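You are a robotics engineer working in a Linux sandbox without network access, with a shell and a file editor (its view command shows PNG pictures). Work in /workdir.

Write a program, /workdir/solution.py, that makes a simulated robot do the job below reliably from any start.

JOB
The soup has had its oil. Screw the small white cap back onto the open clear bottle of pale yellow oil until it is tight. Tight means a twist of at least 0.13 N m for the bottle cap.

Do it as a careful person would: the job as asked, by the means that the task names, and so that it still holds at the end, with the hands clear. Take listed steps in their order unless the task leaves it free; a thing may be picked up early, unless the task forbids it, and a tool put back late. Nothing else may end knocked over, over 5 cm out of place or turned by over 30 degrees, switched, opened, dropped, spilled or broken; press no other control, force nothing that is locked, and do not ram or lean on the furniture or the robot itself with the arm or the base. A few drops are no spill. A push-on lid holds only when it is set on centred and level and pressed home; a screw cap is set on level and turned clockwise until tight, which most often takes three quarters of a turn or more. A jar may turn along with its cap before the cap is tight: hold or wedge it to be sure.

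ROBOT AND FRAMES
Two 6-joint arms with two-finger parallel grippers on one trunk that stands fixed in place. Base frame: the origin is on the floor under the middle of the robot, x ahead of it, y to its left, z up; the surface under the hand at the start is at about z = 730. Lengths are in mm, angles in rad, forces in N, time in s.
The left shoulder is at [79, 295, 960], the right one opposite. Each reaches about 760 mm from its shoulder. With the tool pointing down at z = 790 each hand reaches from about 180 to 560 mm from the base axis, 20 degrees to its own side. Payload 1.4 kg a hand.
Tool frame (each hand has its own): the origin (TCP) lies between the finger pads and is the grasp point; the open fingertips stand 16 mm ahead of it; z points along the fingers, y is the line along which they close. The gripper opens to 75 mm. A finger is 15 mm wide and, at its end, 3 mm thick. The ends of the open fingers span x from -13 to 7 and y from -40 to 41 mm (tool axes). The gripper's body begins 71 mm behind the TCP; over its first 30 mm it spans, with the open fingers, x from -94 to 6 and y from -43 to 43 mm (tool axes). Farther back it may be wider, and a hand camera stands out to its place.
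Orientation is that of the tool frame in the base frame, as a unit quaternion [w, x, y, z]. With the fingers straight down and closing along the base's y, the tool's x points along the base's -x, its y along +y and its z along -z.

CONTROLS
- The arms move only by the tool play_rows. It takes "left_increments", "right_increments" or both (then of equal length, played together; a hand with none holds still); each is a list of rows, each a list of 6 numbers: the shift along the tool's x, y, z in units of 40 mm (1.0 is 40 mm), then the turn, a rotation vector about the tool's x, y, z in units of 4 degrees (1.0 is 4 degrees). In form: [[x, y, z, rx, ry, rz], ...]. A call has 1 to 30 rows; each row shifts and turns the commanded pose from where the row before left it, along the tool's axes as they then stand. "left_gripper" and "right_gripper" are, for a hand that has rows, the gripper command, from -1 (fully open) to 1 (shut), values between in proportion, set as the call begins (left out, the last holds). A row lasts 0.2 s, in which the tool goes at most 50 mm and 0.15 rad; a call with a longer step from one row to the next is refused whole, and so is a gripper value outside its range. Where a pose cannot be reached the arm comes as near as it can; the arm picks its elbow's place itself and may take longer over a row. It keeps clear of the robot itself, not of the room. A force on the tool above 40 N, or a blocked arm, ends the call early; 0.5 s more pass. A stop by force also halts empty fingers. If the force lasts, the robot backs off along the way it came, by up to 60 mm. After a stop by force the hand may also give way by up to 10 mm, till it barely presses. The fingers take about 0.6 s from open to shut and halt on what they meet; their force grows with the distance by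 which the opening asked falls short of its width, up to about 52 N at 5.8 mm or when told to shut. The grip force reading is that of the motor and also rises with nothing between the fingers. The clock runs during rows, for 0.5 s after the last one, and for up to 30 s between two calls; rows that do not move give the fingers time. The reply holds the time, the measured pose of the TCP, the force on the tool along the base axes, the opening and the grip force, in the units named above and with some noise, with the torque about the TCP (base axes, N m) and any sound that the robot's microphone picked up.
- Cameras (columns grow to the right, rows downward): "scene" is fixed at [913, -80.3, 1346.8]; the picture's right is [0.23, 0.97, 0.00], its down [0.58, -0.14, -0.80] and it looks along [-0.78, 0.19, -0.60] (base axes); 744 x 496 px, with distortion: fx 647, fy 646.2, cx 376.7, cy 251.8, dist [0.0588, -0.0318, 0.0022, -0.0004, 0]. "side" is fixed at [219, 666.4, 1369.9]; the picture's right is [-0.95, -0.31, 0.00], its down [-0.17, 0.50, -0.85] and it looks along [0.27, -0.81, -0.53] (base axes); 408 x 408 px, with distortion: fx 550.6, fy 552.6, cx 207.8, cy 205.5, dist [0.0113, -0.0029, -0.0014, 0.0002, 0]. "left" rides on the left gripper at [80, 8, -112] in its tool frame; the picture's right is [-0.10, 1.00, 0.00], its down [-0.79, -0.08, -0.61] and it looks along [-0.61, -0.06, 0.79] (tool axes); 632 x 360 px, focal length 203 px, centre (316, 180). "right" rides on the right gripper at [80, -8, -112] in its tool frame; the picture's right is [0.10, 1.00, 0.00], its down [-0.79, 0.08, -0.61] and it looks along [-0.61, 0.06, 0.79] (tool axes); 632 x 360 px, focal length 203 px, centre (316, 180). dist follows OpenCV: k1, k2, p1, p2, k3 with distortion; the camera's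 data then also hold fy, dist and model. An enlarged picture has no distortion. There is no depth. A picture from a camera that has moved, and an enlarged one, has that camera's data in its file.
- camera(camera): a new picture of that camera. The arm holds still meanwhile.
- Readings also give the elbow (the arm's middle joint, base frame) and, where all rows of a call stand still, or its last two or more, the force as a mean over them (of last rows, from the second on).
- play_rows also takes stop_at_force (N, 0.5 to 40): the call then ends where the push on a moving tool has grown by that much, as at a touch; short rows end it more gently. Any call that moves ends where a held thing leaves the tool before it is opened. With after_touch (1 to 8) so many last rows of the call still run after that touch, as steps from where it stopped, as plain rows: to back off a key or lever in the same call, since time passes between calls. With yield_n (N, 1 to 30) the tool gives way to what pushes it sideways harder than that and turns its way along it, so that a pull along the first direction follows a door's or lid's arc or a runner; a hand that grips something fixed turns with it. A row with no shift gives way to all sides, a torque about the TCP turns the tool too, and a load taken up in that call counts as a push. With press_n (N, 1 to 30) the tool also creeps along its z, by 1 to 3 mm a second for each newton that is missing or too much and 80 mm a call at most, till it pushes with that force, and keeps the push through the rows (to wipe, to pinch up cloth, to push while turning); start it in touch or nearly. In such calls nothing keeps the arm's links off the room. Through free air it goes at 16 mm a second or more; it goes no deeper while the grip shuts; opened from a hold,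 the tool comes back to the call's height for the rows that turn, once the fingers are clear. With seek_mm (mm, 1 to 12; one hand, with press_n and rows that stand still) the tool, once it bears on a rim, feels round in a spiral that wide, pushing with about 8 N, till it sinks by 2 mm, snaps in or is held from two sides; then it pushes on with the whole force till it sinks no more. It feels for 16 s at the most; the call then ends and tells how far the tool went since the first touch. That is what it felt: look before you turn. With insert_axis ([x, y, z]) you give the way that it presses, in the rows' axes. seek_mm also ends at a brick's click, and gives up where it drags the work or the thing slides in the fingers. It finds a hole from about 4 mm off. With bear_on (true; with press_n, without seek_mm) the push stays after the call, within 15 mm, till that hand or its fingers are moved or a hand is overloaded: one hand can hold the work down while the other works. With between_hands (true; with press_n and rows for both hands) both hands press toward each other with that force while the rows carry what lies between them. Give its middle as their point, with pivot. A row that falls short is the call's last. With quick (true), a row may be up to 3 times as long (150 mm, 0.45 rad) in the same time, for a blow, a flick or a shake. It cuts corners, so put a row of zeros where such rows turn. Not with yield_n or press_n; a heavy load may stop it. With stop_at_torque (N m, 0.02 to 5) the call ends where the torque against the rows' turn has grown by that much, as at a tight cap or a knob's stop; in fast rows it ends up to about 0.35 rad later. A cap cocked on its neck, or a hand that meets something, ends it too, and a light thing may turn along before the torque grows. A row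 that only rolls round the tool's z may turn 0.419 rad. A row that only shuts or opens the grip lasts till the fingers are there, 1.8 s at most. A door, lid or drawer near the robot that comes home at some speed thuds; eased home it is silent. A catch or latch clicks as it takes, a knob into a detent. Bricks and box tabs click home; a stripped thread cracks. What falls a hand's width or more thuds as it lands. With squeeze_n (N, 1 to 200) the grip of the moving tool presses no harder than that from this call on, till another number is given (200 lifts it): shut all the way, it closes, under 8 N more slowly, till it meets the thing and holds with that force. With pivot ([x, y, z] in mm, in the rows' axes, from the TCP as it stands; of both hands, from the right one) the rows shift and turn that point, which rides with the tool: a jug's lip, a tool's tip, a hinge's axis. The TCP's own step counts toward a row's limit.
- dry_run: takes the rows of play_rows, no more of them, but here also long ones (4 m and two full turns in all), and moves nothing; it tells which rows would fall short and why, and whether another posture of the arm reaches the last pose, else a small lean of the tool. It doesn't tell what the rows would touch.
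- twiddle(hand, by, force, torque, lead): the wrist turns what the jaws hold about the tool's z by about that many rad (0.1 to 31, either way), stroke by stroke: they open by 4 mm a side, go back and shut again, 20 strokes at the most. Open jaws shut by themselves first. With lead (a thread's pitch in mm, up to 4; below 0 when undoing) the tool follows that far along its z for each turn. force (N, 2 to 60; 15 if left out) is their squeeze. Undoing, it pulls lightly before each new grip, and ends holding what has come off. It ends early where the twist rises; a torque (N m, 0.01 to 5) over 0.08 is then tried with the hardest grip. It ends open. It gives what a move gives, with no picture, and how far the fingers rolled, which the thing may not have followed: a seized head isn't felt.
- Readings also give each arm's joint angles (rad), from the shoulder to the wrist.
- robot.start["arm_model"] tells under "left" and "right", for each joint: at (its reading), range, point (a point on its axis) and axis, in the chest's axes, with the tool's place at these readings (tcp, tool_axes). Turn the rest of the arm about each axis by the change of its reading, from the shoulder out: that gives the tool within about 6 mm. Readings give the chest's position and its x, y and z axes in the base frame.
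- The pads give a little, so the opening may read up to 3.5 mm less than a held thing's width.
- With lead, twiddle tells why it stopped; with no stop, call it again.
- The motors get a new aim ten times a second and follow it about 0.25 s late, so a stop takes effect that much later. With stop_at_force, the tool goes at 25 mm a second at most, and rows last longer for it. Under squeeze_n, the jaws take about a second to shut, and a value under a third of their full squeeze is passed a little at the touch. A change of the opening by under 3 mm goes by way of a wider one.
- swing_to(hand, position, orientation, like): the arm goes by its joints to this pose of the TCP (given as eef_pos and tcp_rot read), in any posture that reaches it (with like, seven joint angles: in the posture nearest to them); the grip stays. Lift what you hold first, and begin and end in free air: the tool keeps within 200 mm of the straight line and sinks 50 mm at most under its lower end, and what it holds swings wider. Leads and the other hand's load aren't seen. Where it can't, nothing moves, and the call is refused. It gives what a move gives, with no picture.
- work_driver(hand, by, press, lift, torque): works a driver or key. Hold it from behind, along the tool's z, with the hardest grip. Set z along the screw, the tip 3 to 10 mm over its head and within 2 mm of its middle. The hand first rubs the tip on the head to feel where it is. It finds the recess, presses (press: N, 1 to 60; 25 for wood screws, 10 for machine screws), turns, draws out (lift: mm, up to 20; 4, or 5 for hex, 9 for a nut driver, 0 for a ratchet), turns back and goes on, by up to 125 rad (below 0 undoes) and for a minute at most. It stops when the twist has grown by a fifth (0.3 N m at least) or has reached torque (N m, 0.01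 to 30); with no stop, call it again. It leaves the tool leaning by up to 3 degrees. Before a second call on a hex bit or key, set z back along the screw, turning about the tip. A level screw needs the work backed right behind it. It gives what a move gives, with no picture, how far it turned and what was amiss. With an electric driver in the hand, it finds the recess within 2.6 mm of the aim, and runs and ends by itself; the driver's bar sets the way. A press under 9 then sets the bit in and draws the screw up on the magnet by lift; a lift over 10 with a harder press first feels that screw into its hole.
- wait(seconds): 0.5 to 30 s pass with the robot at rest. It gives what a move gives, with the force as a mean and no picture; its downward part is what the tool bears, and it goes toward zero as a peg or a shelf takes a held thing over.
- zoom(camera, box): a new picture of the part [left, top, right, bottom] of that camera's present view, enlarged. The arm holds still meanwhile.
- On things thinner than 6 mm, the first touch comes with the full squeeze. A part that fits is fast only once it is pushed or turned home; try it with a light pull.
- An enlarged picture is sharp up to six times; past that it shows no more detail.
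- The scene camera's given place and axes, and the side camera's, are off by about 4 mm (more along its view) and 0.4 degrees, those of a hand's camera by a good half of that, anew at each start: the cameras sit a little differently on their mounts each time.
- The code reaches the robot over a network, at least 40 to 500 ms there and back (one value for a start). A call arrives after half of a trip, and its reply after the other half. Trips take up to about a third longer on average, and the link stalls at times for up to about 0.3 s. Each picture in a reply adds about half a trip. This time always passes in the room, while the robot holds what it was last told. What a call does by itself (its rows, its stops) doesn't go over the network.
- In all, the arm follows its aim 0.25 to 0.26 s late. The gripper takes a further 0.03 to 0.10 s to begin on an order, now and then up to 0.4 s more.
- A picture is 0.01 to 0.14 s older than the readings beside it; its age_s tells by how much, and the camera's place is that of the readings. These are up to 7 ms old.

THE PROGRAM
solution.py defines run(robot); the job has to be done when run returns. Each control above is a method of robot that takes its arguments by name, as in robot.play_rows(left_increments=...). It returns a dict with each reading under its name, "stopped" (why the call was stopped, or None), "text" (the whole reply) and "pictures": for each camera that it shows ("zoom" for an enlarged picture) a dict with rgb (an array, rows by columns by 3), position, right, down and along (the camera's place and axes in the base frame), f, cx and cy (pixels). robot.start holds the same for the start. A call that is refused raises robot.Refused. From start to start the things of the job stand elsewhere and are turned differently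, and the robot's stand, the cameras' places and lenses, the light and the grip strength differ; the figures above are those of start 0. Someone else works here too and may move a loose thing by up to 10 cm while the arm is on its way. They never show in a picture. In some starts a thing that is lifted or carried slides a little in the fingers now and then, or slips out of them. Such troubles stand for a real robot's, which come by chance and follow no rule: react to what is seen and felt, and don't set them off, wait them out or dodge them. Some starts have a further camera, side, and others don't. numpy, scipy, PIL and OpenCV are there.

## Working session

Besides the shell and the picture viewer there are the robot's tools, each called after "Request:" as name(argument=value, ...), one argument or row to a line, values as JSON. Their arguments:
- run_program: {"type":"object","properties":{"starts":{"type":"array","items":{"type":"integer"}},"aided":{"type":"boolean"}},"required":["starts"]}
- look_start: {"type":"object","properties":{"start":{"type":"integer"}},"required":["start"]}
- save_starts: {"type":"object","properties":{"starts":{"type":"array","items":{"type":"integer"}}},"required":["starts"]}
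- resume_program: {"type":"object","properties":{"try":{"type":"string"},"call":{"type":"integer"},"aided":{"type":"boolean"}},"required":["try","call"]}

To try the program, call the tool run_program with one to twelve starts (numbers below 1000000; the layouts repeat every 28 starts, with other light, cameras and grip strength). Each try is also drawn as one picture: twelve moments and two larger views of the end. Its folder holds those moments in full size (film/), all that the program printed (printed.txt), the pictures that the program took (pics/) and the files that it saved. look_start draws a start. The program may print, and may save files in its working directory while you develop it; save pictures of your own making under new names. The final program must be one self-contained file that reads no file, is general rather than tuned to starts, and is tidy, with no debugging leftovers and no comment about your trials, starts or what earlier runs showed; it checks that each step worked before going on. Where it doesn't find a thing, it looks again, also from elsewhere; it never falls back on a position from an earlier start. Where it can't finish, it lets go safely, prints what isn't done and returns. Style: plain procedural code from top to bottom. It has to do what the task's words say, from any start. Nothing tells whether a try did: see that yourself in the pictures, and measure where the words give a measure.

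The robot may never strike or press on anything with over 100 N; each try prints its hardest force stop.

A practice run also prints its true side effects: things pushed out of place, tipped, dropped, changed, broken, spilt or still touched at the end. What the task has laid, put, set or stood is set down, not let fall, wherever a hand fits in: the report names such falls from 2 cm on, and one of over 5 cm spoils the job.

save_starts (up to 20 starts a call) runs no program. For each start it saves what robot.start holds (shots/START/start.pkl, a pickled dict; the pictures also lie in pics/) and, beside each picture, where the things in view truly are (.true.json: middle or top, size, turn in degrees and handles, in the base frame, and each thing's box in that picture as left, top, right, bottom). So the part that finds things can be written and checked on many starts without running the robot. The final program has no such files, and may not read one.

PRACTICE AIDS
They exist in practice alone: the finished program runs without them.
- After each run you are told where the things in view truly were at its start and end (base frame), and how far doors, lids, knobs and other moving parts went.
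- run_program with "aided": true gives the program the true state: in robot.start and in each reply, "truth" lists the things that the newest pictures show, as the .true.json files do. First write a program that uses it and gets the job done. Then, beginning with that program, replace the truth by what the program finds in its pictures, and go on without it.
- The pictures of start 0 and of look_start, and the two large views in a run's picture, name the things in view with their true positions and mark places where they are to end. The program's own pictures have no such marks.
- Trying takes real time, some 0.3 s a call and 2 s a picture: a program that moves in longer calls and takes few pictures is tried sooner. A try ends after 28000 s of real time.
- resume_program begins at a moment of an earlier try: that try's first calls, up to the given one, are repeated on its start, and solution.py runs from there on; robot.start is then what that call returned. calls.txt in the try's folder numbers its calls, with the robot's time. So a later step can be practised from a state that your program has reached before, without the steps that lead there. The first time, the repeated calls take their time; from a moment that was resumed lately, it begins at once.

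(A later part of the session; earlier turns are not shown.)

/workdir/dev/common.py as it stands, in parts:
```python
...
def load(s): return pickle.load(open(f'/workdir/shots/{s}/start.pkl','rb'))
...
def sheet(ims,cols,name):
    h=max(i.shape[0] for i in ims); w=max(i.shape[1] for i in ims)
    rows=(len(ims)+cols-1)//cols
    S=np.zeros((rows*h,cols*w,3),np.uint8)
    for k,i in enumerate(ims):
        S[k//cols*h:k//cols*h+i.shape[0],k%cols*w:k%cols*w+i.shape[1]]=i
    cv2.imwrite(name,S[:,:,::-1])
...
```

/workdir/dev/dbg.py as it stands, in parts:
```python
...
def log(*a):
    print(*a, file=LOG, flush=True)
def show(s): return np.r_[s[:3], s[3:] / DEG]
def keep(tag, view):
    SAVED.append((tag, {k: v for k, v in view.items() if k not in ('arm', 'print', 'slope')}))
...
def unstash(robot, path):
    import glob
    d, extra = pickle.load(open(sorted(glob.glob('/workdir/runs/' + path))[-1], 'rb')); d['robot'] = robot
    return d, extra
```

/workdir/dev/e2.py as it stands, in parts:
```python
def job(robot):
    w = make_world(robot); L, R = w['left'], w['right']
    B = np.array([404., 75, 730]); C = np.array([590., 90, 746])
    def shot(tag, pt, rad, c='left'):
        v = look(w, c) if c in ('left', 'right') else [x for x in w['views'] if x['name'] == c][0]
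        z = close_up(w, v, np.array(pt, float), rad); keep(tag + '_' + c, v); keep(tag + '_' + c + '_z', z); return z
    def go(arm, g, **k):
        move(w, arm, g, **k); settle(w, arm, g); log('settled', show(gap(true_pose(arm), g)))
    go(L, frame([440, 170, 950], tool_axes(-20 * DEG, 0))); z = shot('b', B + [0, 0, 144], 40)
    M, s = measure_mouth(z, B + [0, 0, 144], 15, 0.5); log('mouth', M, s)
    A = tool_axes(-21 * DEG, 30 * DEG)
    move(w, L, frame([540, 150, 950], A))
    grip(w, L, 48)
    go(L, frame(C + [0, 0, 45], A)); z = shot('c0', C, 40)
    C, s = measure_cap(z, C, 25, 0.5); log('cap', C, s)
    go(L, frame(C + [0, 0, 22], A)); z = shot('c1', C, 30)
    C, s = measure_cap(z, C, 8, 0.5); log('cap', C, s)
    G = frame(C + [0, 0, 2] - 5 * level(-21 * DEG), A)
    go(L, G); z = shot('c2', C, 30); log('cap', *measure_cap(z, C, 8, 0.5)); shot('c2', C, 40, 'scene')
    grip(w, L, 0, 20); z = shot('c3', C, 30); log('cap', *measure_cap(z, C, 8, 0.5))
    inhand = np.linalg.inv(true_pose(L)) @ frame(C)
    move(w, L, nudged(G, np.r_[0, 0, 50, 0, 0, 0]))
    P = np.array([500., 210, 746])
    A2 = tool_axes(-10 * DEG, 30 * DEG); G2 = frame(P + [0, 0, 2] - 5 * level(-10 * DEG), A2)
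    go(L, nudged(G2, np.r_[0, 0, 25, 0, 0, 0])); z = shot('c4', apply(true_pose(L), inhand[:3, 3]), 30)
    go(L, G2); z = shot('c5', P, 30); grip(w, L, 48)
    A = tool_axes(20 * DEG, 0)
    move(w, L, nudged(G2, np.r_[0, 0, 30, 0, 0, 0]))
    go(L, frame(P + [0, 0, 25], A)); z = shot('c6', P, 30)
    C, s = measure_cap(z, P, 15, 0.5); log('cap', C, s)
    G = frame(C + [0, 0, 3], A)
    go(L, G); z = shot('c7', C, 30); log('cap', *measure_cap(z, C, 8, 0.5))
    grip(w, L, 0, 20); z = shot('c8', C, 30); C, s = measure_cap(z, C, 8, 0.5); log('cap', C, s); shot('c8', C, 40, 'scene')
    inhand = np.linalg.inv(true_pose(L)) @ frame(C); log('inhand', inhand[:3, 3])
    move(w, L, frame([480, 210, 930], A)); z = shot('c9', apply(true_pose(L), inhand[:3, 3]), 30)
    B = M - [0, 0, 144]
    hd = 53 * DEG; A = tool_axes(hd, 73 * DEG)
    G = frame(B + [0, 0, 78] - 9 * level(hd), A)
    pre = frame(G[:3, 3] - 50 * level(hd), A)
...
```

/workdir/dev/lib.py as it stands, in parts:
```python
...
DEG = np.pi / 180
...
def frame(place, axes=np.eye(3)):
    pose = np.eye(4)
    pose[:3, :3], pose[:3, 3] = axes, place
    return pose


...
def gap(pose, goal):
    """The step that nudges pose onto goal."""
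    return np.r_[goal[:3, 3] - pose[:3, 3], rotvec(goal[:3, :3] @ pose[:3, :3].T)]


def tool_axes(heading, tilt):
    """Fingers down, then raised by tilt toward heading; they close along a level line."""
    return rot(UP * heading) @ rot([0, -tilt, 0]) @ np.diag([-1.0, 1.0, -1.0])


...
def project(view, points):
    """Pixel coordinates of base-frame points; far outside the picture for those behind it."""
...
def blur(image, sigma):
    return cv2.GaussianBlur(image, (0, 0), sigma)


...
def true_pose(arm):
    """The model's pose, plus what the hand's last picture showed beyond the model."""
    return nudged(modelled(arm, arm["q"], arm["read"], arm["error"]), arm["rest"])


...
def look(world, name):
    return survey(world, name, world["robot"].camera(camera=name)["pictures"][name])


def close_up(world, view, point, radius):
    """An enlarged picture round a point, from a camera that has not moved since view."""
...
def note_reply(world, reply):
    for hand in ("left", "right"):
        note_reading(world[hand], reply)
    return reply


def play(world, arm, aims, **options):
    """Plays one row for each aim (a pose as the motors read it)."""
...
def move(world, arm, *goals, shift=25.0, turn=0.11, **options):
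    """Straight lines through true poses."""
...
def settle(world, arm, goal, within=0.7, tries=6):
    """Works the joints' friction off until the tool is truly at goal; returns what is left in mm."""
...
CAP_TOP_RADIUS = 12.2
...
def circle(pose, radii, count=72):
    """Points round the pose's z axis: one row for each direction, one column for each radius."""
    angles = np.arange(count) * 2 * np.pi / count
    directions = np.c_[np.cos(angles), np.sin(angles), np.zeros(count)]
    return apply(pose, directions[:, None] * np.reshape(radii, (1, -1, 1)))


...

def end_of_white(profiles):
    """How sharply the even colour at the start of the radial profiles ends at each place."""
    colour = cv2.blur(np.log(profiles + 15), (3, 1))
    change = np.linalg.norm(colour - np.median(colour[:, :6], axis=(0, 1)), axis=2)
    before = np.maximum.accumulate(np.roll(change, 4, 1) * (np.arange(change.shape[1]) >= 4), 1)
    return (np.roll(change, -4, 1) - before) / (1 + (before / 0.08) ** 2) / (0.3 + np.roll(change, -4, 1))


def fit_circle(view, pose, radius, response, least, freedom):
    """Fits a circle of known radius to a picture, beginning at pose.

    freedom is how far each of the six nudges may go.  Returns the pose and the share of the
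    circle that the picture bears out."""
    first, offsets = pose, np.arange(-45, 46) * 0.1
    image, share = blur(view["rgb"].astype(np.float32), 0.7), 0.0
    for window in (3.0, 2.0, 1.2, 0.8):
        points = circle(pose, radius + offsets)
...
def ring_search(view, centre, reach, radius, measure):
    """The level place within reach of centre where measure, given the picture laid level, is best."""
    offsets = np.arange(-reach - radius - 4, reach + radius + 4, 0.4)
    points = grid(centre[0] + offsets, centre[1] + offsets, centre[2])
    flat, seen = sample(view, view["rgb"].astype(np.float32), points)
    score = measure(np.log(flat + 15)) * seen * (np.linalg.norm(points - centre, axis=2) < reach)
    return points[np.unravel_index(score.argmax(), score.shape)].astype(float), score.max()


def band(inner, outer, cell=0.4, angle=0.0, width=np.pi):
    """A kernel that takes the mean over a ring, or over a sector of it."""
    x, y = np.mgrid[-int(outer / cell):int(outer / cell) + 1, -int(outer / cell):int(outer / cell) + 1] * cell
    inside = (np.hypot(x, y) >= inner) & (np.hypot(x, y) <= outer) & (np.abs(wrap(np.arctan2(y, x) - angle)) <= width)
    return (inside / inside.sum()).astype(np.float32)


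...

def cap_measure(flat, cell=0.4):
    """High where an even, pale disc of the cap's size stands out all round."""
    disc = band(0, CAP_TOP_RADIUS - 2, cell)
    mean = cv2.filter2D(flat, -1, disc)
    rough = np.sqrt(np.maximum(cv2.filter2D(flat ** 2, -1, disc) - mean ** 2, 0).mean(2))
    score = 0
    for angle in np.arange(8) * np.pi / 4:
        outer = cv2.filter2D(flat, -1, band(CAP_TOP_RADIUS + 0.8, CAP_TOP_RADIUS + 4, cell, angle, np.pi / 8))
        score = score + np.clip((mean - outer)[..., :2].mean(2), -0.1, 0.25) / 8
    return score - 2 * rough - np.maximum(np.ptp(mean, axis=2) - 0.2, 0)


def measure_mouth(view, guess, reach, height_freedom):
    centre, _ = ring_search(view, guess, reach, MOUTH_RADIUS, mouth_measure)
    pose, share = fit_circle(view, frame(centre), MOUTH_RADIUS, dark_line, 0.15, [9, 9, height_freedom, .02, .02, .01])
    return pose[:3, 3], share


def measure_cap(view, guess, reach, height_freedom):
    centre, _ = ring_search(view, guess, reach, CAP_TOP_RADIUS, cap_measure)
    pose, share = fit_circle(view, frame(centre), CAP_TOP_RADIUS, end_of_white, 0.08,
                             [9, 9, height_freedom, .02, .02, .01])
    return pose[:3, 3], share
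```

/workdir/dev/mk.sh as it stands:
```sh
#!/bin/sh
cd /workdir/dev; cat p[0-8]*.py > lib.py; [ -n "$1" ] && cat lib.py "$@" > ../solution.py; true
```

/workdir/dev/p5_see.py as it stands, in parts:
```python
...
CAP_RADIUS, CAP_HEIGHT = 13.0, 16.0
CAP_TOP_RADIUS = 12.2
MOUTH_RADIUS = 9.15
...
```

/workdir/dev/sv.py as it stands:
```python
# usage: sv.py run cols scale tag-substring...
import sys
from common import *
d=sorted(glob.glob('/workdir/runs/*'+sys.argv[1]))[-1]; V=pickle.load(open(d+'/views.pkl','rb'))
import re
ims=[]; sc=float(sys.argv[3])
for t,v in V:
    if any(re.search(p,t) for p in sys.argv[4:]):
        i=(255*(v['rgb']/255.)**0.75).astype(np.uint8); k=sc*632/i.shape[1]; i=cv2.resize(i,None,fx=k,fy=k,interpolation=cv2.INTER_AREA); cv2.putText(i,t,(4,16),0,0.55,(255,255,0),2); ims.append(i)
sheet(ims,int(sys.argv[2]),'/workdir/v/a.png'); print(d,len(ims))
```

View /workdir/v/a.png

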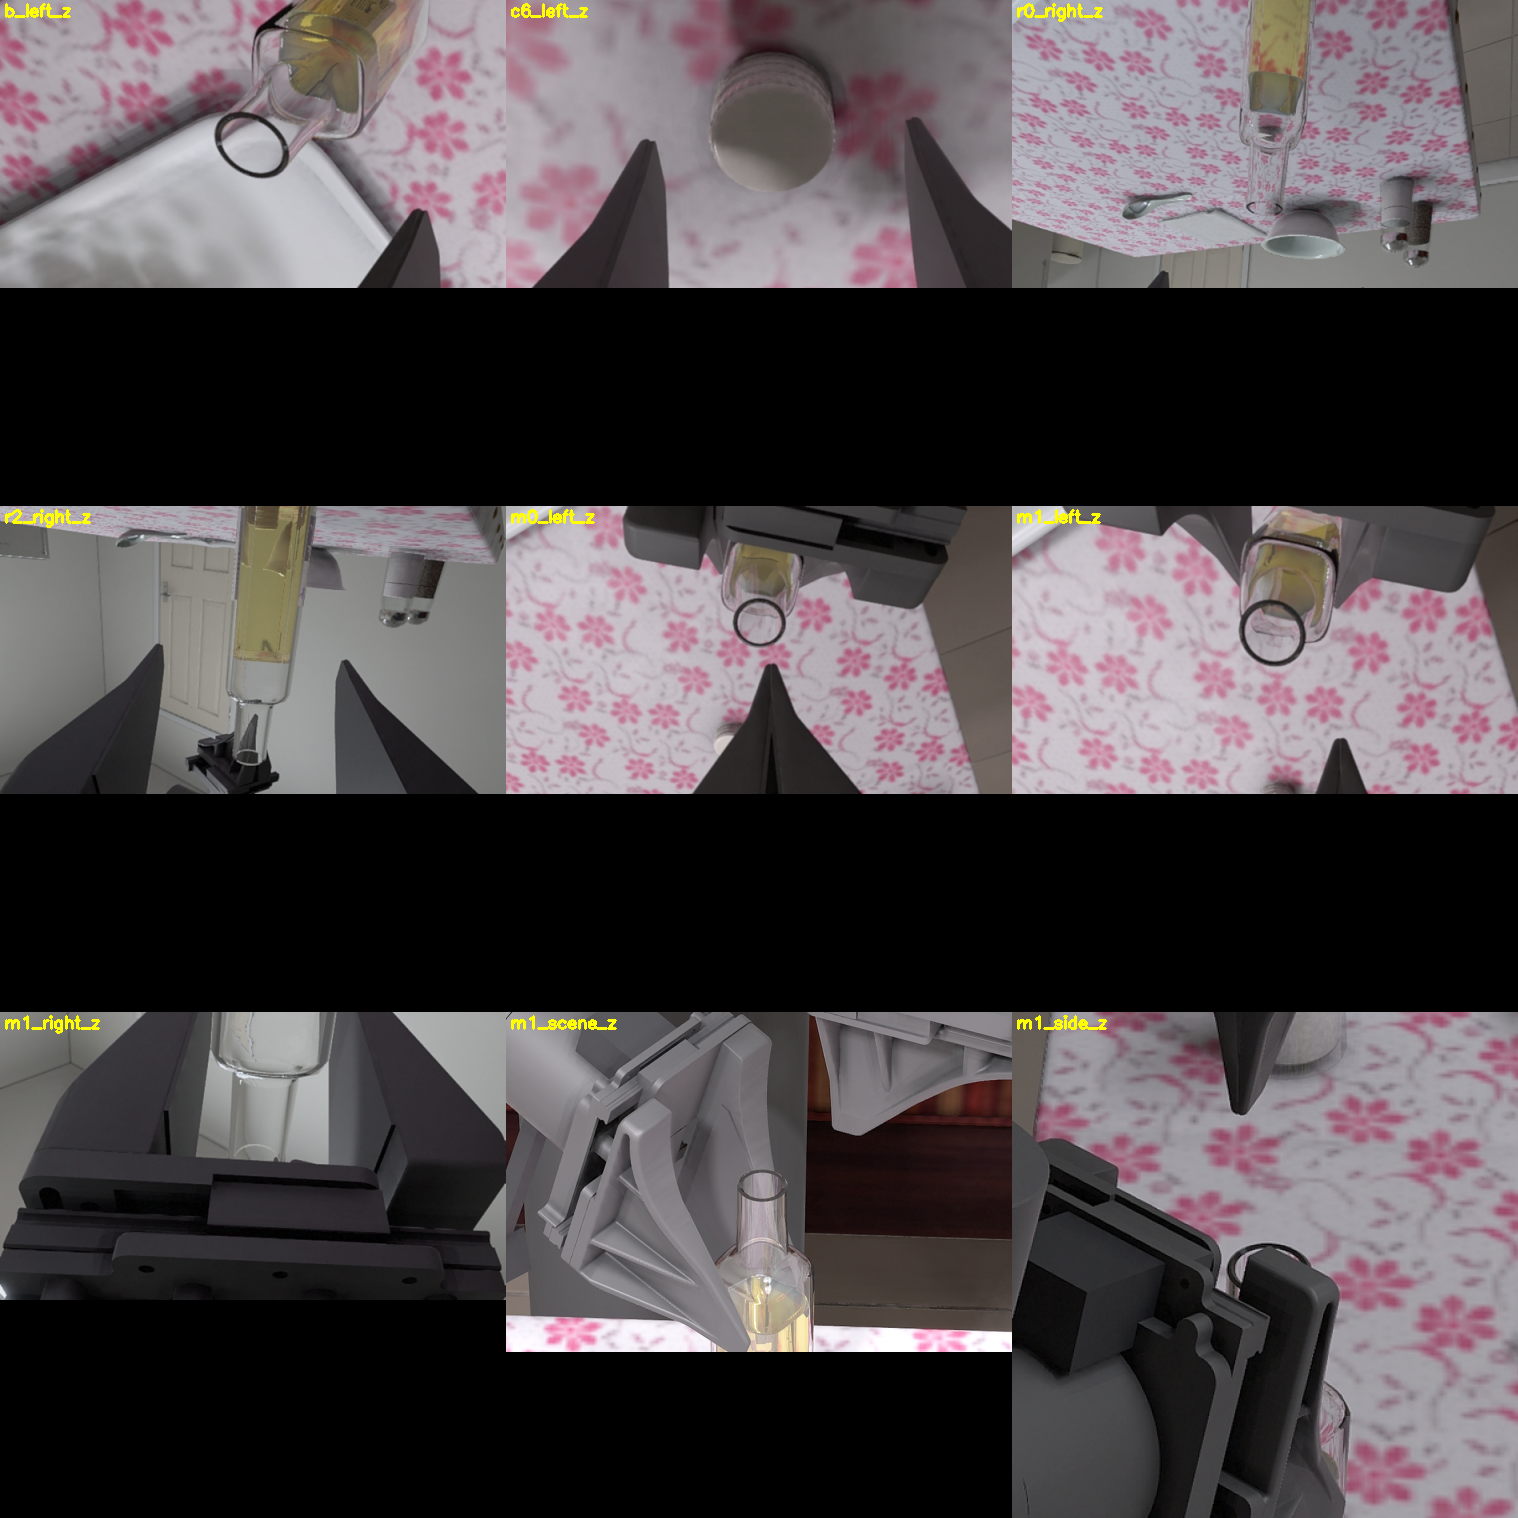

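```bash
cd /workdir/dev; cat > t5.py <<'E'
from common import *
V=pickle.load(open('/workdir/runs/008_start27/views.pkl','rb'))+pickle.load(open('/workdir/runs/007_start17/views.pkl','rb'))
ims=[]
for t,v in V:
    if t in ('c0_left_z','c2_left_z','c3_left_z','c4_left_z','c6_left_z','c9_left_z','c_left_z','c1_left_z'):
        f=cv2.GaussianBlur(v['rgb'].astype(np.float32),(0,0),1.5); l=np.log(f+10)
        m=(l[...,0]+l[...,2])/2-l[...,1]; 
        g=np.clip(128+(m-np.percentile(m,20))*1500,0,255).astype(np.uint8)
        ims.append(cv2.resize(np.hstack([v['rgb'][:,130:500],np.dstack([g]*3)[:,130:500]]),None,fx=.66,fy=.66,interpolation=cv2.INTER_AREA))
sheet(ims,3,'/workdir/v/a.png')
E
python3 t5.py
```

```text
(no output)
```

View /workdir/v/a.png

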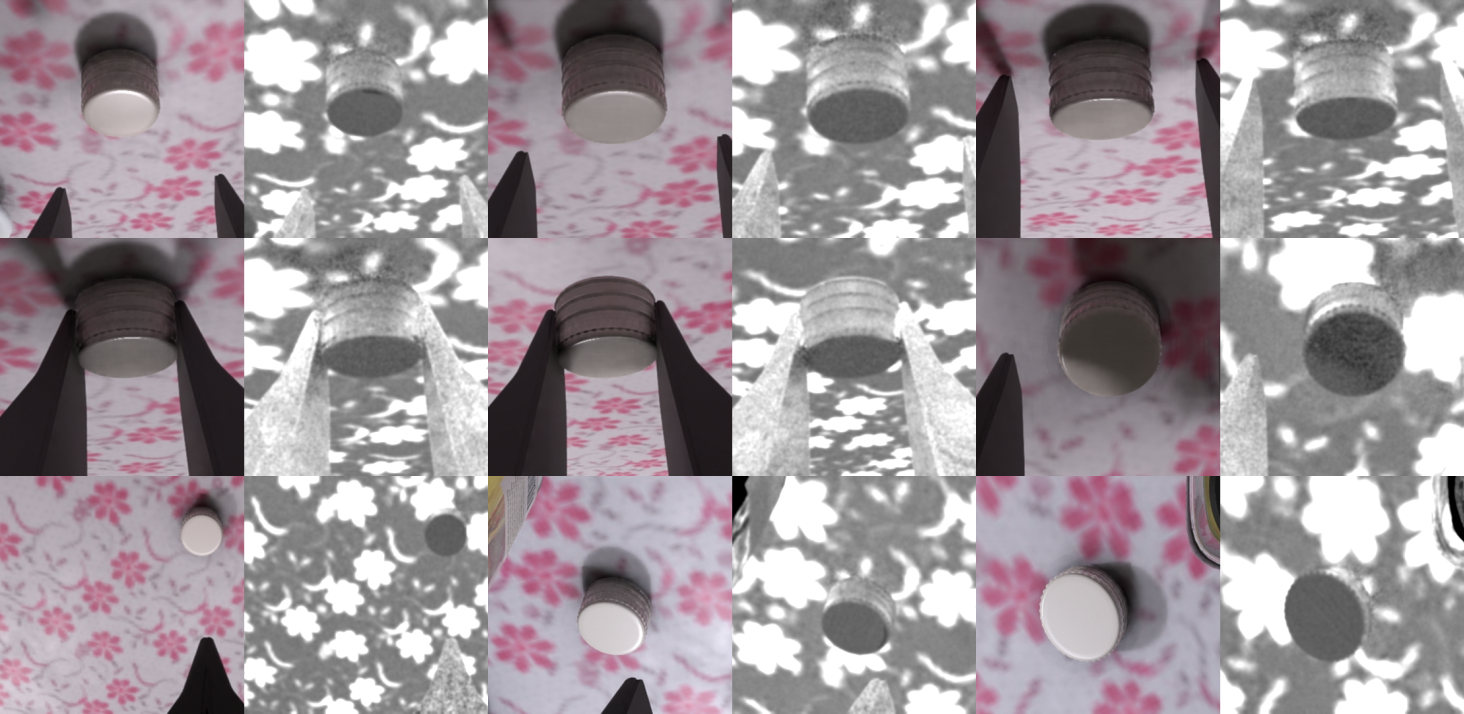

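```bash
cd /workdir/dev; python3 - <<'E'
s=open('p5_see.py').read()
a=s.index('def end_of_white'); b=s.index('def fit_circle')
s=s[:a]+'''def tint(logs):
    """Blue over green, which shadows leave alone: lower on the cap's top than on the cloth."""
    return logs[..., 2] - logs[..., 1]


def end_of_top(profiles):
    """How sharply the tint at the start of the radial profiles ends at each place."""
    blue = cv2.blur(tint(np.log(profiles + 15)), (3, 3))
    blue = np.clip(blue - np.median(blue[:, :10]), 0, 0.08)
    return cv2.filter2D(blue, -1, np.r_[[-1.0] * 7, 0, [1.0] * 7][None] / 7)


'''+s[b:]
a=s.index('def cap_measure'); b=s.index('def measure_mouth')
s=s[:a]+'''def cap_measure(flat, cell=0.4):
    """High where an even disc of the cap's size is less blue than what lies all round it."""
    blue, disc = blur(tint(flat), 0.8 / cell), band(0, CAP_TOP_RADIUS - 2, cell)
    mean = cv2.filter2D(blue, -1, disc)
    score = -np.sqrt(np.maximum(cv2.filter2D(blue ** 2, -1, disc) - mean ** 2, 0))
    for angle in np.arange(8) * np.pi / 4:
        outer = cv2.filter2D(blue, -1, band(CAP_TOP_RADIUS + 0.5, CAP_TOP_RADIUS + 3, cell, angle, np.pi / 8))
        score = score + np.clip(outer - mean, -0.05, 0.07) / 8
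    return score


'''+s[b:]
s=s.replace("end_of_white, 0.08","end_of_top, 0.015").replace("score = measure(np.log(flat + 15)) * seen * (np.linalg.norm(points - centre, axis=2) < reach)","score = np.where(seen & (np.linalg.norm(points - centre, axis=2) < reach), measure(np.log(flat + 15)), -1)")
open('p5_see.py','w').write(s)
E
./mk.sh; cat > t4.py <<'E'
from common import pickle, sheet
from lib import *
np.set_printoptions(precision=2,suppress=True)
ims=[]
def draw(v,pose,r):
    im=(255*(v['rgb']/255.)**.7).astype(np.uint8); p=project(v,circle(pose,[r]))[:,0]
    for q in p: cv2.circle(im,tuple((q*16).astype(int)),16,(0,255,0),-1,cv2.LINE_AA,4)
    c=p.mean(0).astype(int); h=int(np.ptp(p[:,0])*0.85)
    im=cv2.copyMakeBorder(im,300,300,300,300,0); return cv2.resize(im[c[1]+300-h:c[1]+300+h,c[0]+300-h:c[0]+300+h],(300,300))
for run,items in (('008_start27',dict(c0_left_z=[590,90,746],c1_left_z=[590,90,746],c2_left_z=[590,90,746],c3_left_z=[590,90,746],c4_left_z=[500,210,771],c5_left_z=[500,210,746],c6_left_z=[500,210,746],c9_left_z=[500,210,746],c9_left=[500,210,746],c2_scene_z=[590,90,746])),('007_start17',dict(c_left_z=[540,140,746],c1_left_z=[540,140,746],c_left=[540,140,746]))):
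    for t,v in pickle.load(open(f'/workdir/runs/{run}/views.pkl','rb')):
        if t in items:
            g=np.array(items[t],float); c,sc=ring_search(v,g,20,CAP_TOP_RADIUS,cap_measure)
            p,s=measure_cap(v,g,20,0.3); p2,s2=measure_cap(v,g,20,20)
            p3,s3=fit_circle(v,frame(p),CAP_TOP_RADIUS,end_of_top,.015,[9,9,20,.3,.3,.01])
            print(t,c,round(sc,3),p,round(s,2),p2,round(s2,2),p3[:3,3],p3[:2,2]/DEG,round(s3,2)); ims.append(draw(v,frame(p2),CAP_TOP_RADIUS))
sheet(ims,5,'/workdir/v/a.png')
E
python3 t4.py
```

```text
c0_left_z [586.6  90.2 746. ] 0.032 [586.89  90.41 746.07] 0.49 [578.82  94.18 751.74] 0.85 [579.58  93.8  750.98] [-3.94  1.66] 0.85
c1_left_z [587.4  90.2 746. ] 0.039 [586.63  90.72 746.12] 0.51 [577.83  94.42 751.3 ] 0.86 [579.58  93.55 750.01] [-3.31  1.31] 0.99
c2_left_z [587.4  90.2 746. ] 0.047 [586.08  90.71 746.3 ] 0.69 [584.31  91.36 747.09] 0.78 [584.27  91.38 747.1 ] [-0.86  0.67] 0.76
c2_scene_z [586.2  90.6 746. ] 0.046 [586.03  90.15 746.01] 0.53 [615.71  90.48 781.37] 0.75 [605.77  90.3  768.66] [ 7.69 -0.99] 0.76
c3_left_z [588.2  91.8 746. ] 0.033 [586.94  90.73 745.98] 0.44 [580.35  94.4  749.24] 0.42 [581.99  93.88 748.32] [0.01 3.15] 0.51
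c4_left_z [497.4 210.6 771. ] 0.036 [495.63 211.16 771.19] 0.32 [483.32 212.82 776.62] 0.54 [483.69 212.7  776.45] [-1.8  1. ] 0.51
c5_left_z [502.2 211.  746. ] 0.033 [500.48 210.39 746.18] 0.51 [489.62 213.16 750.89] 0.5 [490.81 212.86 750.06] [-2.56  2.8 ] 0.62
c6_left_z [496.6 212.6 746. ] 0.058 [498.42 211.97 746.1 ] 0.82 [497.37 211.7  747.92] 0.9 [496.45 211.44 749.61] [2.64 1.5 ] 0.94
c9_left [495.4 211.4 746. ] 0.039 [496.14 209.89 746.  ] 0.17 [487.14 209.24 775.53] 0.21 [489.71 210.58 760.92] [21.66 -7.92] 0.28
c9_left_z [498.2 211.8 746. ] 0.04 [499.15 212.09 746.02] 0.38 [491.7  210.42 765.61] 0.85 [491.82 210.51 765.17] [-1.32  2.47] 0.86
c_left [543.  140.6 746. ] 0.037 [543.73 139.47 746.  ] 0.17 [543.05 140.46 747.29] 0.19 [543.73 139.47 746.  ] [0. 0.] 0.0
c_left_z [542.2 141.  746. ] 0.048 [543.21 140.17 746.03] 0.43 [533.33 149.   760.54] 0.9 [534.1  148.33 759.24] [-2.1   2.36] 0.9
c1_left_z [544.6 140.6 746. ] 0.051 [544.51 139.84 746.02] 0.33 [540.82 140.   760.39] 0.94 [541.15 140.03 759.3 ] [-1.66 -2.23] 0.94
```

View /workdir/v/a.png

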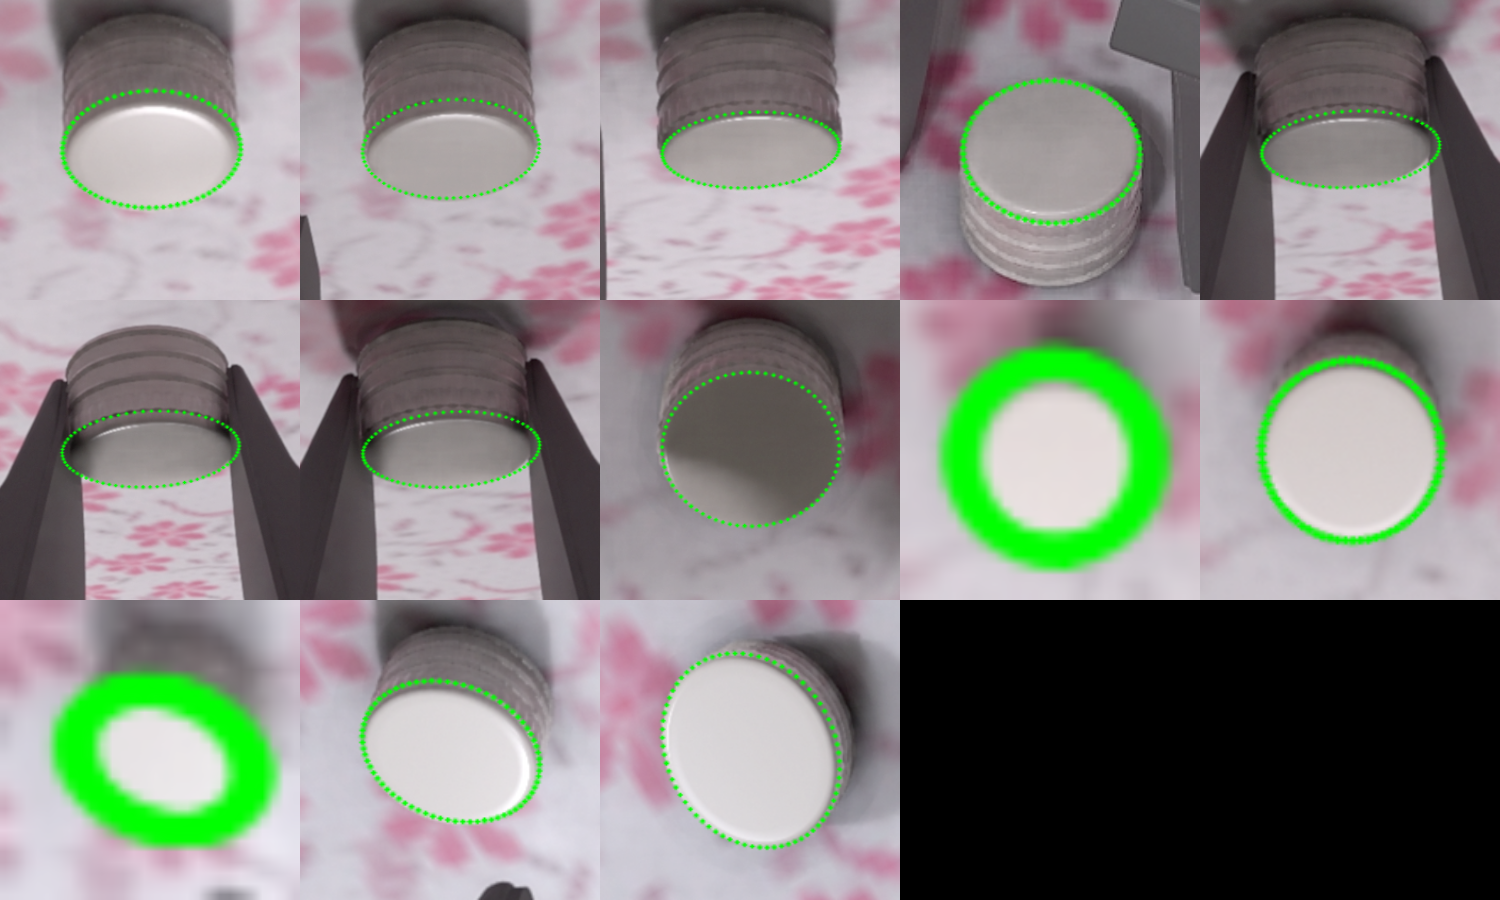

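```bash
cd /workdir/dev; sed -i 's/^CAP_TOP_RADIUS = 12.2/CAP_TOP_RADIUS = 12.9/' p5_see.py; sed -i 's/,746\]/,745]/g; s/,771\]/,770]/' t4.py; ./mk.sh; python3 t4.py | cut -c1-110
sed -i 's/590., 90, 746/590., 90, 745/; s/500., 210, 746/500., 210, 745/; s/C + \[0, 0, 3\], A/C + [0, 0, 4], A/; s/\[0, 0, 2\] - 5/[0, 0, 3] - 5/g' e2.py; ./mk.sh dbg.py e2.py
```

```text
c0_left_z [587.1  90.3 745. ] 0.037 [585.91  90.62 745.31] 0.85 [584.68  91.28 746.47] 0.85 [585.5   90.86 745
c1_left_z [588.3  89.5 745. ] 0.042 [586.34  90.47 745.2 ] 0.94 [583.36  91.84 747.32] 0.83 [585.51  90.77 745
c2_left_z [589.5  89.1 745. ] 0.049 [588.93  89.15 744.74] 0.72 [590.81  88.4  743.73] 0.76 [590.5   88.49 743
c2_scene_z [585.9  89.9 745. ] 0.049 [586.51  89.78 745.02] 0.76 [592.77  89.98 752.69] 0.79 [584.68  89.77 74
c3_left_z [589.9  90.7 745. ] 0.034 [587.25  91.21 745.27] 0.53 [585.42  92.02 746.36] 0.46 [582.    93.02 747
c4_left_z [497.9 209.5 770. ] 0.039 [496.81 209.27 770.08] 0.49 [487.04 211.68 774.85] 0.58 [487.16 211.64 774
c5_left_z [503.5 210.3 745. ] 0.036 [501.09 210.74 745.19] 0.43 [496.83 211.49 747.28] 0.58 [497.53 211.32 746
c6_left_z [497.5 212.7 745. ] 0.056 [499.21 212.21 744.76] 0.79 [501.84 212.81 740.14] 0.85 [500.93 212.56 741
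c9_left [496.7 211.5 745. ] 0.044 [495.31 211.71 745.  ] 0.17 [492.3  210.39 759.22] 0.24 [492.16 211.12 756.4
c9_left_z [497.9 211.1 745. ] 0.048 [498.61 211.83 745.13] 0.74 [496.94 211.53 749.78] 0.85 [497.16 211.65 749
c_left [543.1 140.3 745. ] 0.04 [543.1 140.3 745. ] 0.0 [543.1 140.3 745. ] 0.0 [543.1 140.3 745. ] [0. 0.] 0.
c_left_z [543.1 140.3 745. ] 0.051 [542.98 140.79 745.13] 0.9 [541.69 141.92 747.23] 0.9 [542.5  141.19 745.82
c1_left_z [543.9 140.7 745. ] 0.056 [545.3  140.82 745.04] 0.94 [545.06 140.77 745.85] 0.94 [545.39 140.8  744
```

Request:
run_program(
  starts=[27],
)

```text
start 27: the program ran to its end; ended at 145 s after 123 calls; force stops 0; side effects: almond oil is still touched; almond oil/cap is still touched; picture: runs/009_start27/film.png
truly, at the start (base frame, mm): almond oil bottle middle [404.0, 75.0, 802.0], turned -129.0 degrees; green pepper piece middle [489.0, -152.0, 824.0], turned 90.0 degrees; cabbage piece middle [505.0, -124.0, 825.0], turned 90.0 degrees; salt shaker middle [410.0, 370.0, 774.0], turned 100.0 degrees; tomato piece middle [484.0, -195.0, 821.0], turned 90.0 degrees; onion piece middle [521.0, -105.0, 823.0], turned 90.0 degrees; marrow piece middle [500.0, -173.0, 823.0], turned 90.0 degrees; cabbage piece middle [518.0, -150.0, 825.0], turned 90.0 degrees; onion piece middle [528.0, -130.0, 823.0], turned 90.0 degrees; bottle cap middle [452.0, -306.0, 867.0], turned 87.0 degrees; marrow piece middle [498.0, -231.0, 824.0], turned 90.0 degrees; marrow piece middle [536.0, -160.0, 825.0], turned 90.0 degrees; marrow piece middle [558.0, -92.0, 825.0], turned 90.0 degrees; tomato piece middle [528.0, -193.0, 820.0], turned 90.0 degrees; pumpkin piece middle [556.0, -112.0, 822.0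], turned 90.0 degrees; tomato piece middle [551.0, -140.0, 822.0], turned 90.0 degrees
truly, at the end (base frame, mm): almond oil bottle middle [408.0, 73.0, 802.0], turned -127.0 degrees; bottle cap middle [407.0, 71.0, 903.0], turned 148.0 degrees; onion piece middle [521.0, -105.0, 823.0], turned 90.0 degrees; cabbage piece middle [505.0, -124.0, 825.0], turned 90.0 degrees; marrow piece middle [558.0, -92.0, 825.0], turned 90.0 degrees; onion piece middle [528.0, -130.0, 823.0], turned 90.0 degrees; pumpkin piece middle [556.0, -112.0, 822.0], turned 90.0 degrees; green pepper piece middle [489.0, -152.0, 824.0], turned 90.0 degrees; cabbage piece middle [518.0, -150.0, 825.0], turned 90.0 degrees; tomato piece middle [551.0, -140.0, 822.0], turned 90.0 degrees; marrow piece middle [500.0, -173.0, 823.0], turned 90.0 degrees; marrow piece middle [536.0, -160.0, 825.0], turned 90.0 degrees; marrow piece middle [598.0, -121.0, 824.0], turned 90.0 degrees; tomato piece middle [484.0, -195.0, 821.0], turned 90.0 degrees; glass serving bowl middle [543.0, -172.0, 786.0], turned 90.0 degrees; marrow piece middle [593.0, -140.0, 823.0], turned 90.0 degrees
```

```bash
cd /workdir/dev; grep -v "^  #" ../runs/009_start27/log.txt; grep gripper ../runs/009_start27/log.txt; python3 sv.py start27 3 0.8 'c[789]_left_z' 'm[01]_left_z' 'm1_scene_z'
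```

```text
settled [ 0.32  0.05 -0.09 -0.   -0.06 -0.02]
mouth [403.18  74.07 874.  ] 1.0
settled [ 0.77 -0.12  0.42 -0.04 -0.2   0.07]
cap [585.76  90.78 745.58] 0.9305555555555556
settled [-0.46  0.48  1.04  0.18  0.26 -0.12]
cap [585.24  90.92 745.93] 0.8888888888888888
settled [ 1.87 -0.09  2.29 -0.16 -0.01  0.02]
cap [587.86  89.91 745.29] 0.6527777777777778
cap [586.31  92.64 746.04] 0.4722222222222222
settled [-0.13 -0.14 -0.37 -0.07  0.05  0.03]
settled [-0.89  1.13 -0.95  0.14  0.22  0.19]
settled [ 0.05  0.14  0.05 -0.03 -0.04 -0.01]
cap [503.07 212.36 744.23] 0.9166666666666666
settled [ 0.09 -0.58 -0.14  0.05  0.09 -0.07]
cap [503.   212.85 743.58] 0.7916666666666666
cap [501.96 213.91 743.71] 0.6111111111111112
inhand [-0.    1.82  5.02]
settled [ 0.1  -0.26 -1.3  -0.23  0.25 -0.07]
settled [ 0.25 -0.11 -0.14  0.07  0.06  0.01]
settled [ 0.03 -0.02 -0.7   0.08  0.   -0.01]
mouth [402.79  72.55 873.98] 0.8333333333333334
settled [-0.1  -0.01  0.42  0.17 -0.02 -0.01]
mouth [402.97  72.65 874.04] 0.4861111111111111
STASH w after call 123
  #10 t=19.2 play_ {left: 3, left_gripper: -0.28, squeeze_n: 200} [540.8, 147.4, 951.9] F [4.8, -2.6, 1.8] [0.03, 0.08, 0.06] w 47.8 0.0 
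  #39 t=47.9 play_ {left: 6, left_gripper: 1.0, squeeze_n: 20} [582.8, 86.2, 758.7] F [-1.4, 0.3, 0.7] [-0.04, 0.01, -0.01] w 24.9 18.7 
  #61 t=69.8 play_ {left: 3, left_gripper: -0.28, squeeze_n: 200} [499.9, 208.9, 756.6] F [0.3, 0.5, 1.8] [0.0, -0.05, 0.03] w 47.9 0.0 
  #75 t=88.0 play_ {left: 6, left_gripper: 1.0, squeeze_n: 20} [511.1, 211.3, 749.4] F [-0.1, -0.7, 0.7] [0.04, 0.01, 0.02] w 24.5 18.3 
  #98 t=119.3 play_ {right: 6, right_gripper: 1.0, squeeze_n: 10} [403.7, 72.1, 812.4] F [-0.1, -1.5, 1.3] [-0.03, 0.01, 0.02] w 35.3 12.1 
  #99 t=120.6 play_ {right: 3, right_gripper: 1.0, squeeze_n: 200} [403.8, 72.0, 812.4] F [-1.4, -0.8, 1.5] [-0.09, 0.01, -0.03] w 35.1 49.7 
/workdir/runs/009_start27 6
```

View /workdir/v/a.png

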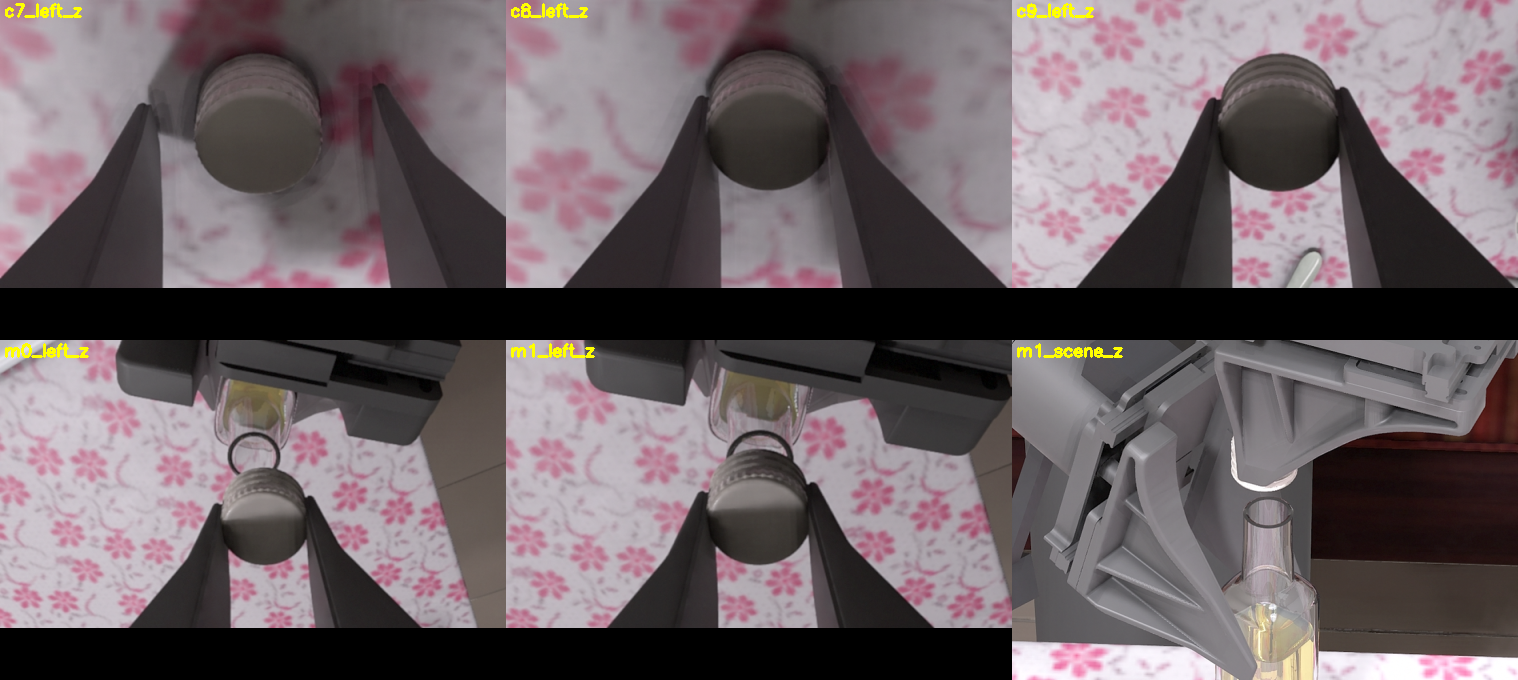

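```bash
cd /workdir/dev; cat > e3.py <<'E'


def job(robot):
    w, x = unstash(robot, '009_start27/w.pkl'); L, R = w['left'], w['right']; M, inhand = x['M'], x['inhand']
    def shot(tag, pt, rad, c='scene'):
        v = look(w, c) if c in ('left', 'right') else [x for x in w['views'] if x['name'] == c][0]
        z = close_up(w, v, np.array(pt, float), rad); keep(tag + '_' + c + '_z', z); return z
    def cap(): return (true_pose(L) @ inhand)[:3, 3] - M
    def state(tag): log(tag, 'cap', cap(), 'aim-read', show(gap(L['read'], L['aim'])), 'R', R['read'][:3, 3], 'q', L['q'])
    A = tool_axes(70 * DEG, 0)
    G = frame(M + [0, 0, 19], A) @ frame(-inhand[:3, 3])
    move(w, L, G, shift=8); settle(w, L, G); state('above'); shot('a', M, 30)
    for k in range(3):
        play(w, L, [L['aim']] * 8, press_n=4); state('pressed'); shot('p%d' % k, M, 30)
    for k in range(3):
        note_reply(w, robot.twiddle(hand='left', by=2.0, force=25, torque=0.2, lead=2.5)); state('twiddled'); shot('t%d' % k, M, 30)
E
./mk.sh dbg.py e3.py
```

```text
(no output)
```

Request:
resume_program(
  try="009_start27",
  call=123,
)

```text
start 27: the program ran to its end; ended at 180 s after 16 calls; force stops 0; side effects: almond oil/cap tipped; almond oil is still touched; picture: runs/010_start27/film.png
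truly, at the start (base frame, mm): almond oil bottle middle [404.0, 75.0, 802.0], turned -129.0 degrees; green pepper piece middle [489.0, -152.0, 824.0], turned 90.0 degrees; cabbage piece middle [505.0, -124.0, 825.0], turned 90.0 degrees; salt shaker middle [410.0, 370.0, 774.0], turned 100.0 degrees; tomato piece middle [484.0, -195.0, 821.0], turned 90.0 degrees; onion piece middle [521.0, -105.0, 823.0], turned 90.0 degrees; marrow piece middle [500.0, -173.0, 823.0], turned 90.0 degrees; cabbage piece middle [518.0, -150.0, 825.0], turned 90.0 degrees; onion piece middle [528.0, -130.0, 823.0], turned 90.0 degrees; bottle cap middle [452.0, -306.0, 867.0], turned 87.0 degrees; marrow piece middle [498.0, -231.0, 824.0], turned 90.0 degrees; marrow piece middle [536.0, -160.0, 825.0], turned 90.0 degrees; marrow piece middle [558.0, -92.0, 825.0], turned 90.0 degrees; tomato piece middle [528.0, -193.0, 820.0], turned 90.0 degrees; pumpkin piece middle [556.0, -112.0, 822.0], turned 90.0 degrees; tomato piece middle [551.0, -140.0, 822.0], turned 90.0 degrees
truly, at the end (base frame, mm): almond oil bottle middle [407.0, 74.0, 802.0], turned -127.0 degrees; bottle cap middle [453.0, 68.0, 738.0], turned 55.0 degrees; onion piece middle [521.0, -105.0, 823.0], turned 90.0 degrees; cabbage piece middle [505.0, -124.0, 825.0], turned 90.0 degrees; marrow piece middle [558.0, -92.0, 825.0], turned 90.0 degrees; onion piece middle [528.0, -130.0, 823.0], turned 90.0 degrees; pumpkin piece middle [556.0, -112.0, 822.0], turned 90.0 degrees; green pepper piece middle [489.0, -152.0, 824.0], turned 90.0 degrees; cabbage piece middle [518.0, -150.0, 825.0], turned 90.0 degrees; tomato piece middle [551.0, -140.0, 822.0], turned 90.0 degrees; marrow piece middle [500.0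, -173.0, 823.0], turned 90.0 degrees; marrow piece middle [536.0, -160.0, 825.0], turned 90.0 degrees; marrow piece middle [598.0, -121.0, 824.0], turned 90.0 degrees; tomato piece middle [484.0, -195.0, 821.0], turned 90.0 degrees; glass serving bowl middle [543.0, -172.0, 786.0], turned 90.0 degrees; marrow piece middle [593.0, -140.0, 823.0], turned 90.0 degrees
```

```bash
cd /workdir/dev; d=$(ls -d ../runs/* | tail -1); echo $d; cat $d/log.txt; python3 sv.py $(basename $d) 4 0.6 '_z'
```

```text
../runs/010_start27
  #1 t=144.5 play_ {left: 3} [406.8, 65.5, 902.8] F [0.6, 1.3, 1.3] [0.02, 0.03, 0.03] w 24.9 18.1 
  #2 t=145.3 play_ {left: 1} [405.9, 65.6, 899.7] F [-7.3, 3.9, -1.2] [-0.07, -0.02, -0.05] w 24.9 17.9 
  #3 t=146.2 play_ {left: 1} [408.4, 64.9, 902.3] F [1.2, -0.1, -0.8] [0.0, 0.04, -0.04] w 24.9 18.3 
above cap [ 0.19  0.12 19.01] aim-read [ 4.32 -1.16  5.82 -0.5  -0.97  0.27] R [403.3  72.2 811.3] q [0.48 0.5  1.51 1.06 1.56 1.74]
  #5 t=148.8 play_ {left: 8, press_n: 4} [412.3, 62.8, 899.3] F [3.0, -1.1, 4.2] [0.16, 0.12, 0.02] w 24.9 18.4 
pressed cap [ 4.21 -2.02 15.72] aim-read [0.42 0.94 8.82 0.06 0.01 0.26] R [403.3  72.2 811.3] q [0.48 0.5  1.52 1.03 1.56 1.74]
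  #7 t=151.3 play_ {left: 8, press_n: 4} [412.6, 62.5, 899.1] F [3.7, -1.5, 5.4] [0.15, 0.17, -0.01] w 24.9 17.7 
pressed cap [ 4.52 -2.34 15.48] aim-read [0.12 1.24 9.02 0.15 0.07 0.27] R [403.3  72.2 811.3] q [0.48 0.5  1.52 1.02 1.56 1.74]
  #9 t=153.8 play_ {left: 8, press_n: 4} [412.6, 61.5, 899.1] F [1.0, 0.0, 6.3] [0.15, 0.17, -0.04] w 24.9 17.7 
pressed cap [ 4.56 -3.37 15.39] aim-read [0.12 2.24 9.02 0.43 0.28 0.27] R [403.3  72.2 811.3] q [0.48 0.5  1.53 1.01 1.55 1.74]
  #11 t=174.8 twidd {hand: left, by: 2.0, force: 25, torque: 0.2, lead: 2.5} [408.6, 63.7, 900.4] F [-0.2, 0.4, 0.3] [0.02, 0.0, -0.01] w 0.0 28.7 the grip shut on nothing heard: thud fingers rolled: 1.972 strokes: 2 stopped: the grip shut on nothing
twiddled cap [ 4.06  1.17 20.27] aim-read [  4.12   0.04   7.72 -11.02   7.35 135.04] R [403.7  72.  811.4] q [ 0.65  0.67  1.23  1.13  1.58 -0.46]
  #13 t=177.2 twidd {hand: left, by: 2.0, force: 25, torque: 0.2, lead: 2.5} [408.6, 63.6, 900.4] F [-0.6, -0.1, -0.4] [0.01, 0.02, 0.01] w 0.0 28.8 the jaws are shut, and hold nothing fingers rolled: 0.0 strokes: 0 stopped: the jaws are shut, and hold nothing
twiddled cap [ 4.06  1.07 20.27] aim-read [  4.12   0.14   7.72 -11.02   7.35 135.04] R [403.7  72.  811.4] q [ 0.65  0.67  1.23  1.13  1.58 -0.46]
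  #15 t=179.7 twidd {hand: left, by: 2.0, force: 25, torque: 0.2, lead: 2.5} [408.6, 63.6, 900.4] F [-0.8, 0.1, 0.2] [0.03, 0.0, 0.02] w 0.0 28.7 the jaws are shut, and hold nothing fingers rolled: 0.0 strokes: 0 stopped: the jaws are shut, and hold nothing
twiddled cap [ 4.06  1.07 20.27] aim-read [  4.12   0.14   7.72 -11.02   7.35 135.04] R [403.7  72.  811.4] q [ 0.65  0.67  1.23  1.13  1.58 -0.46]
/workdir/runs/010_start27 7
```

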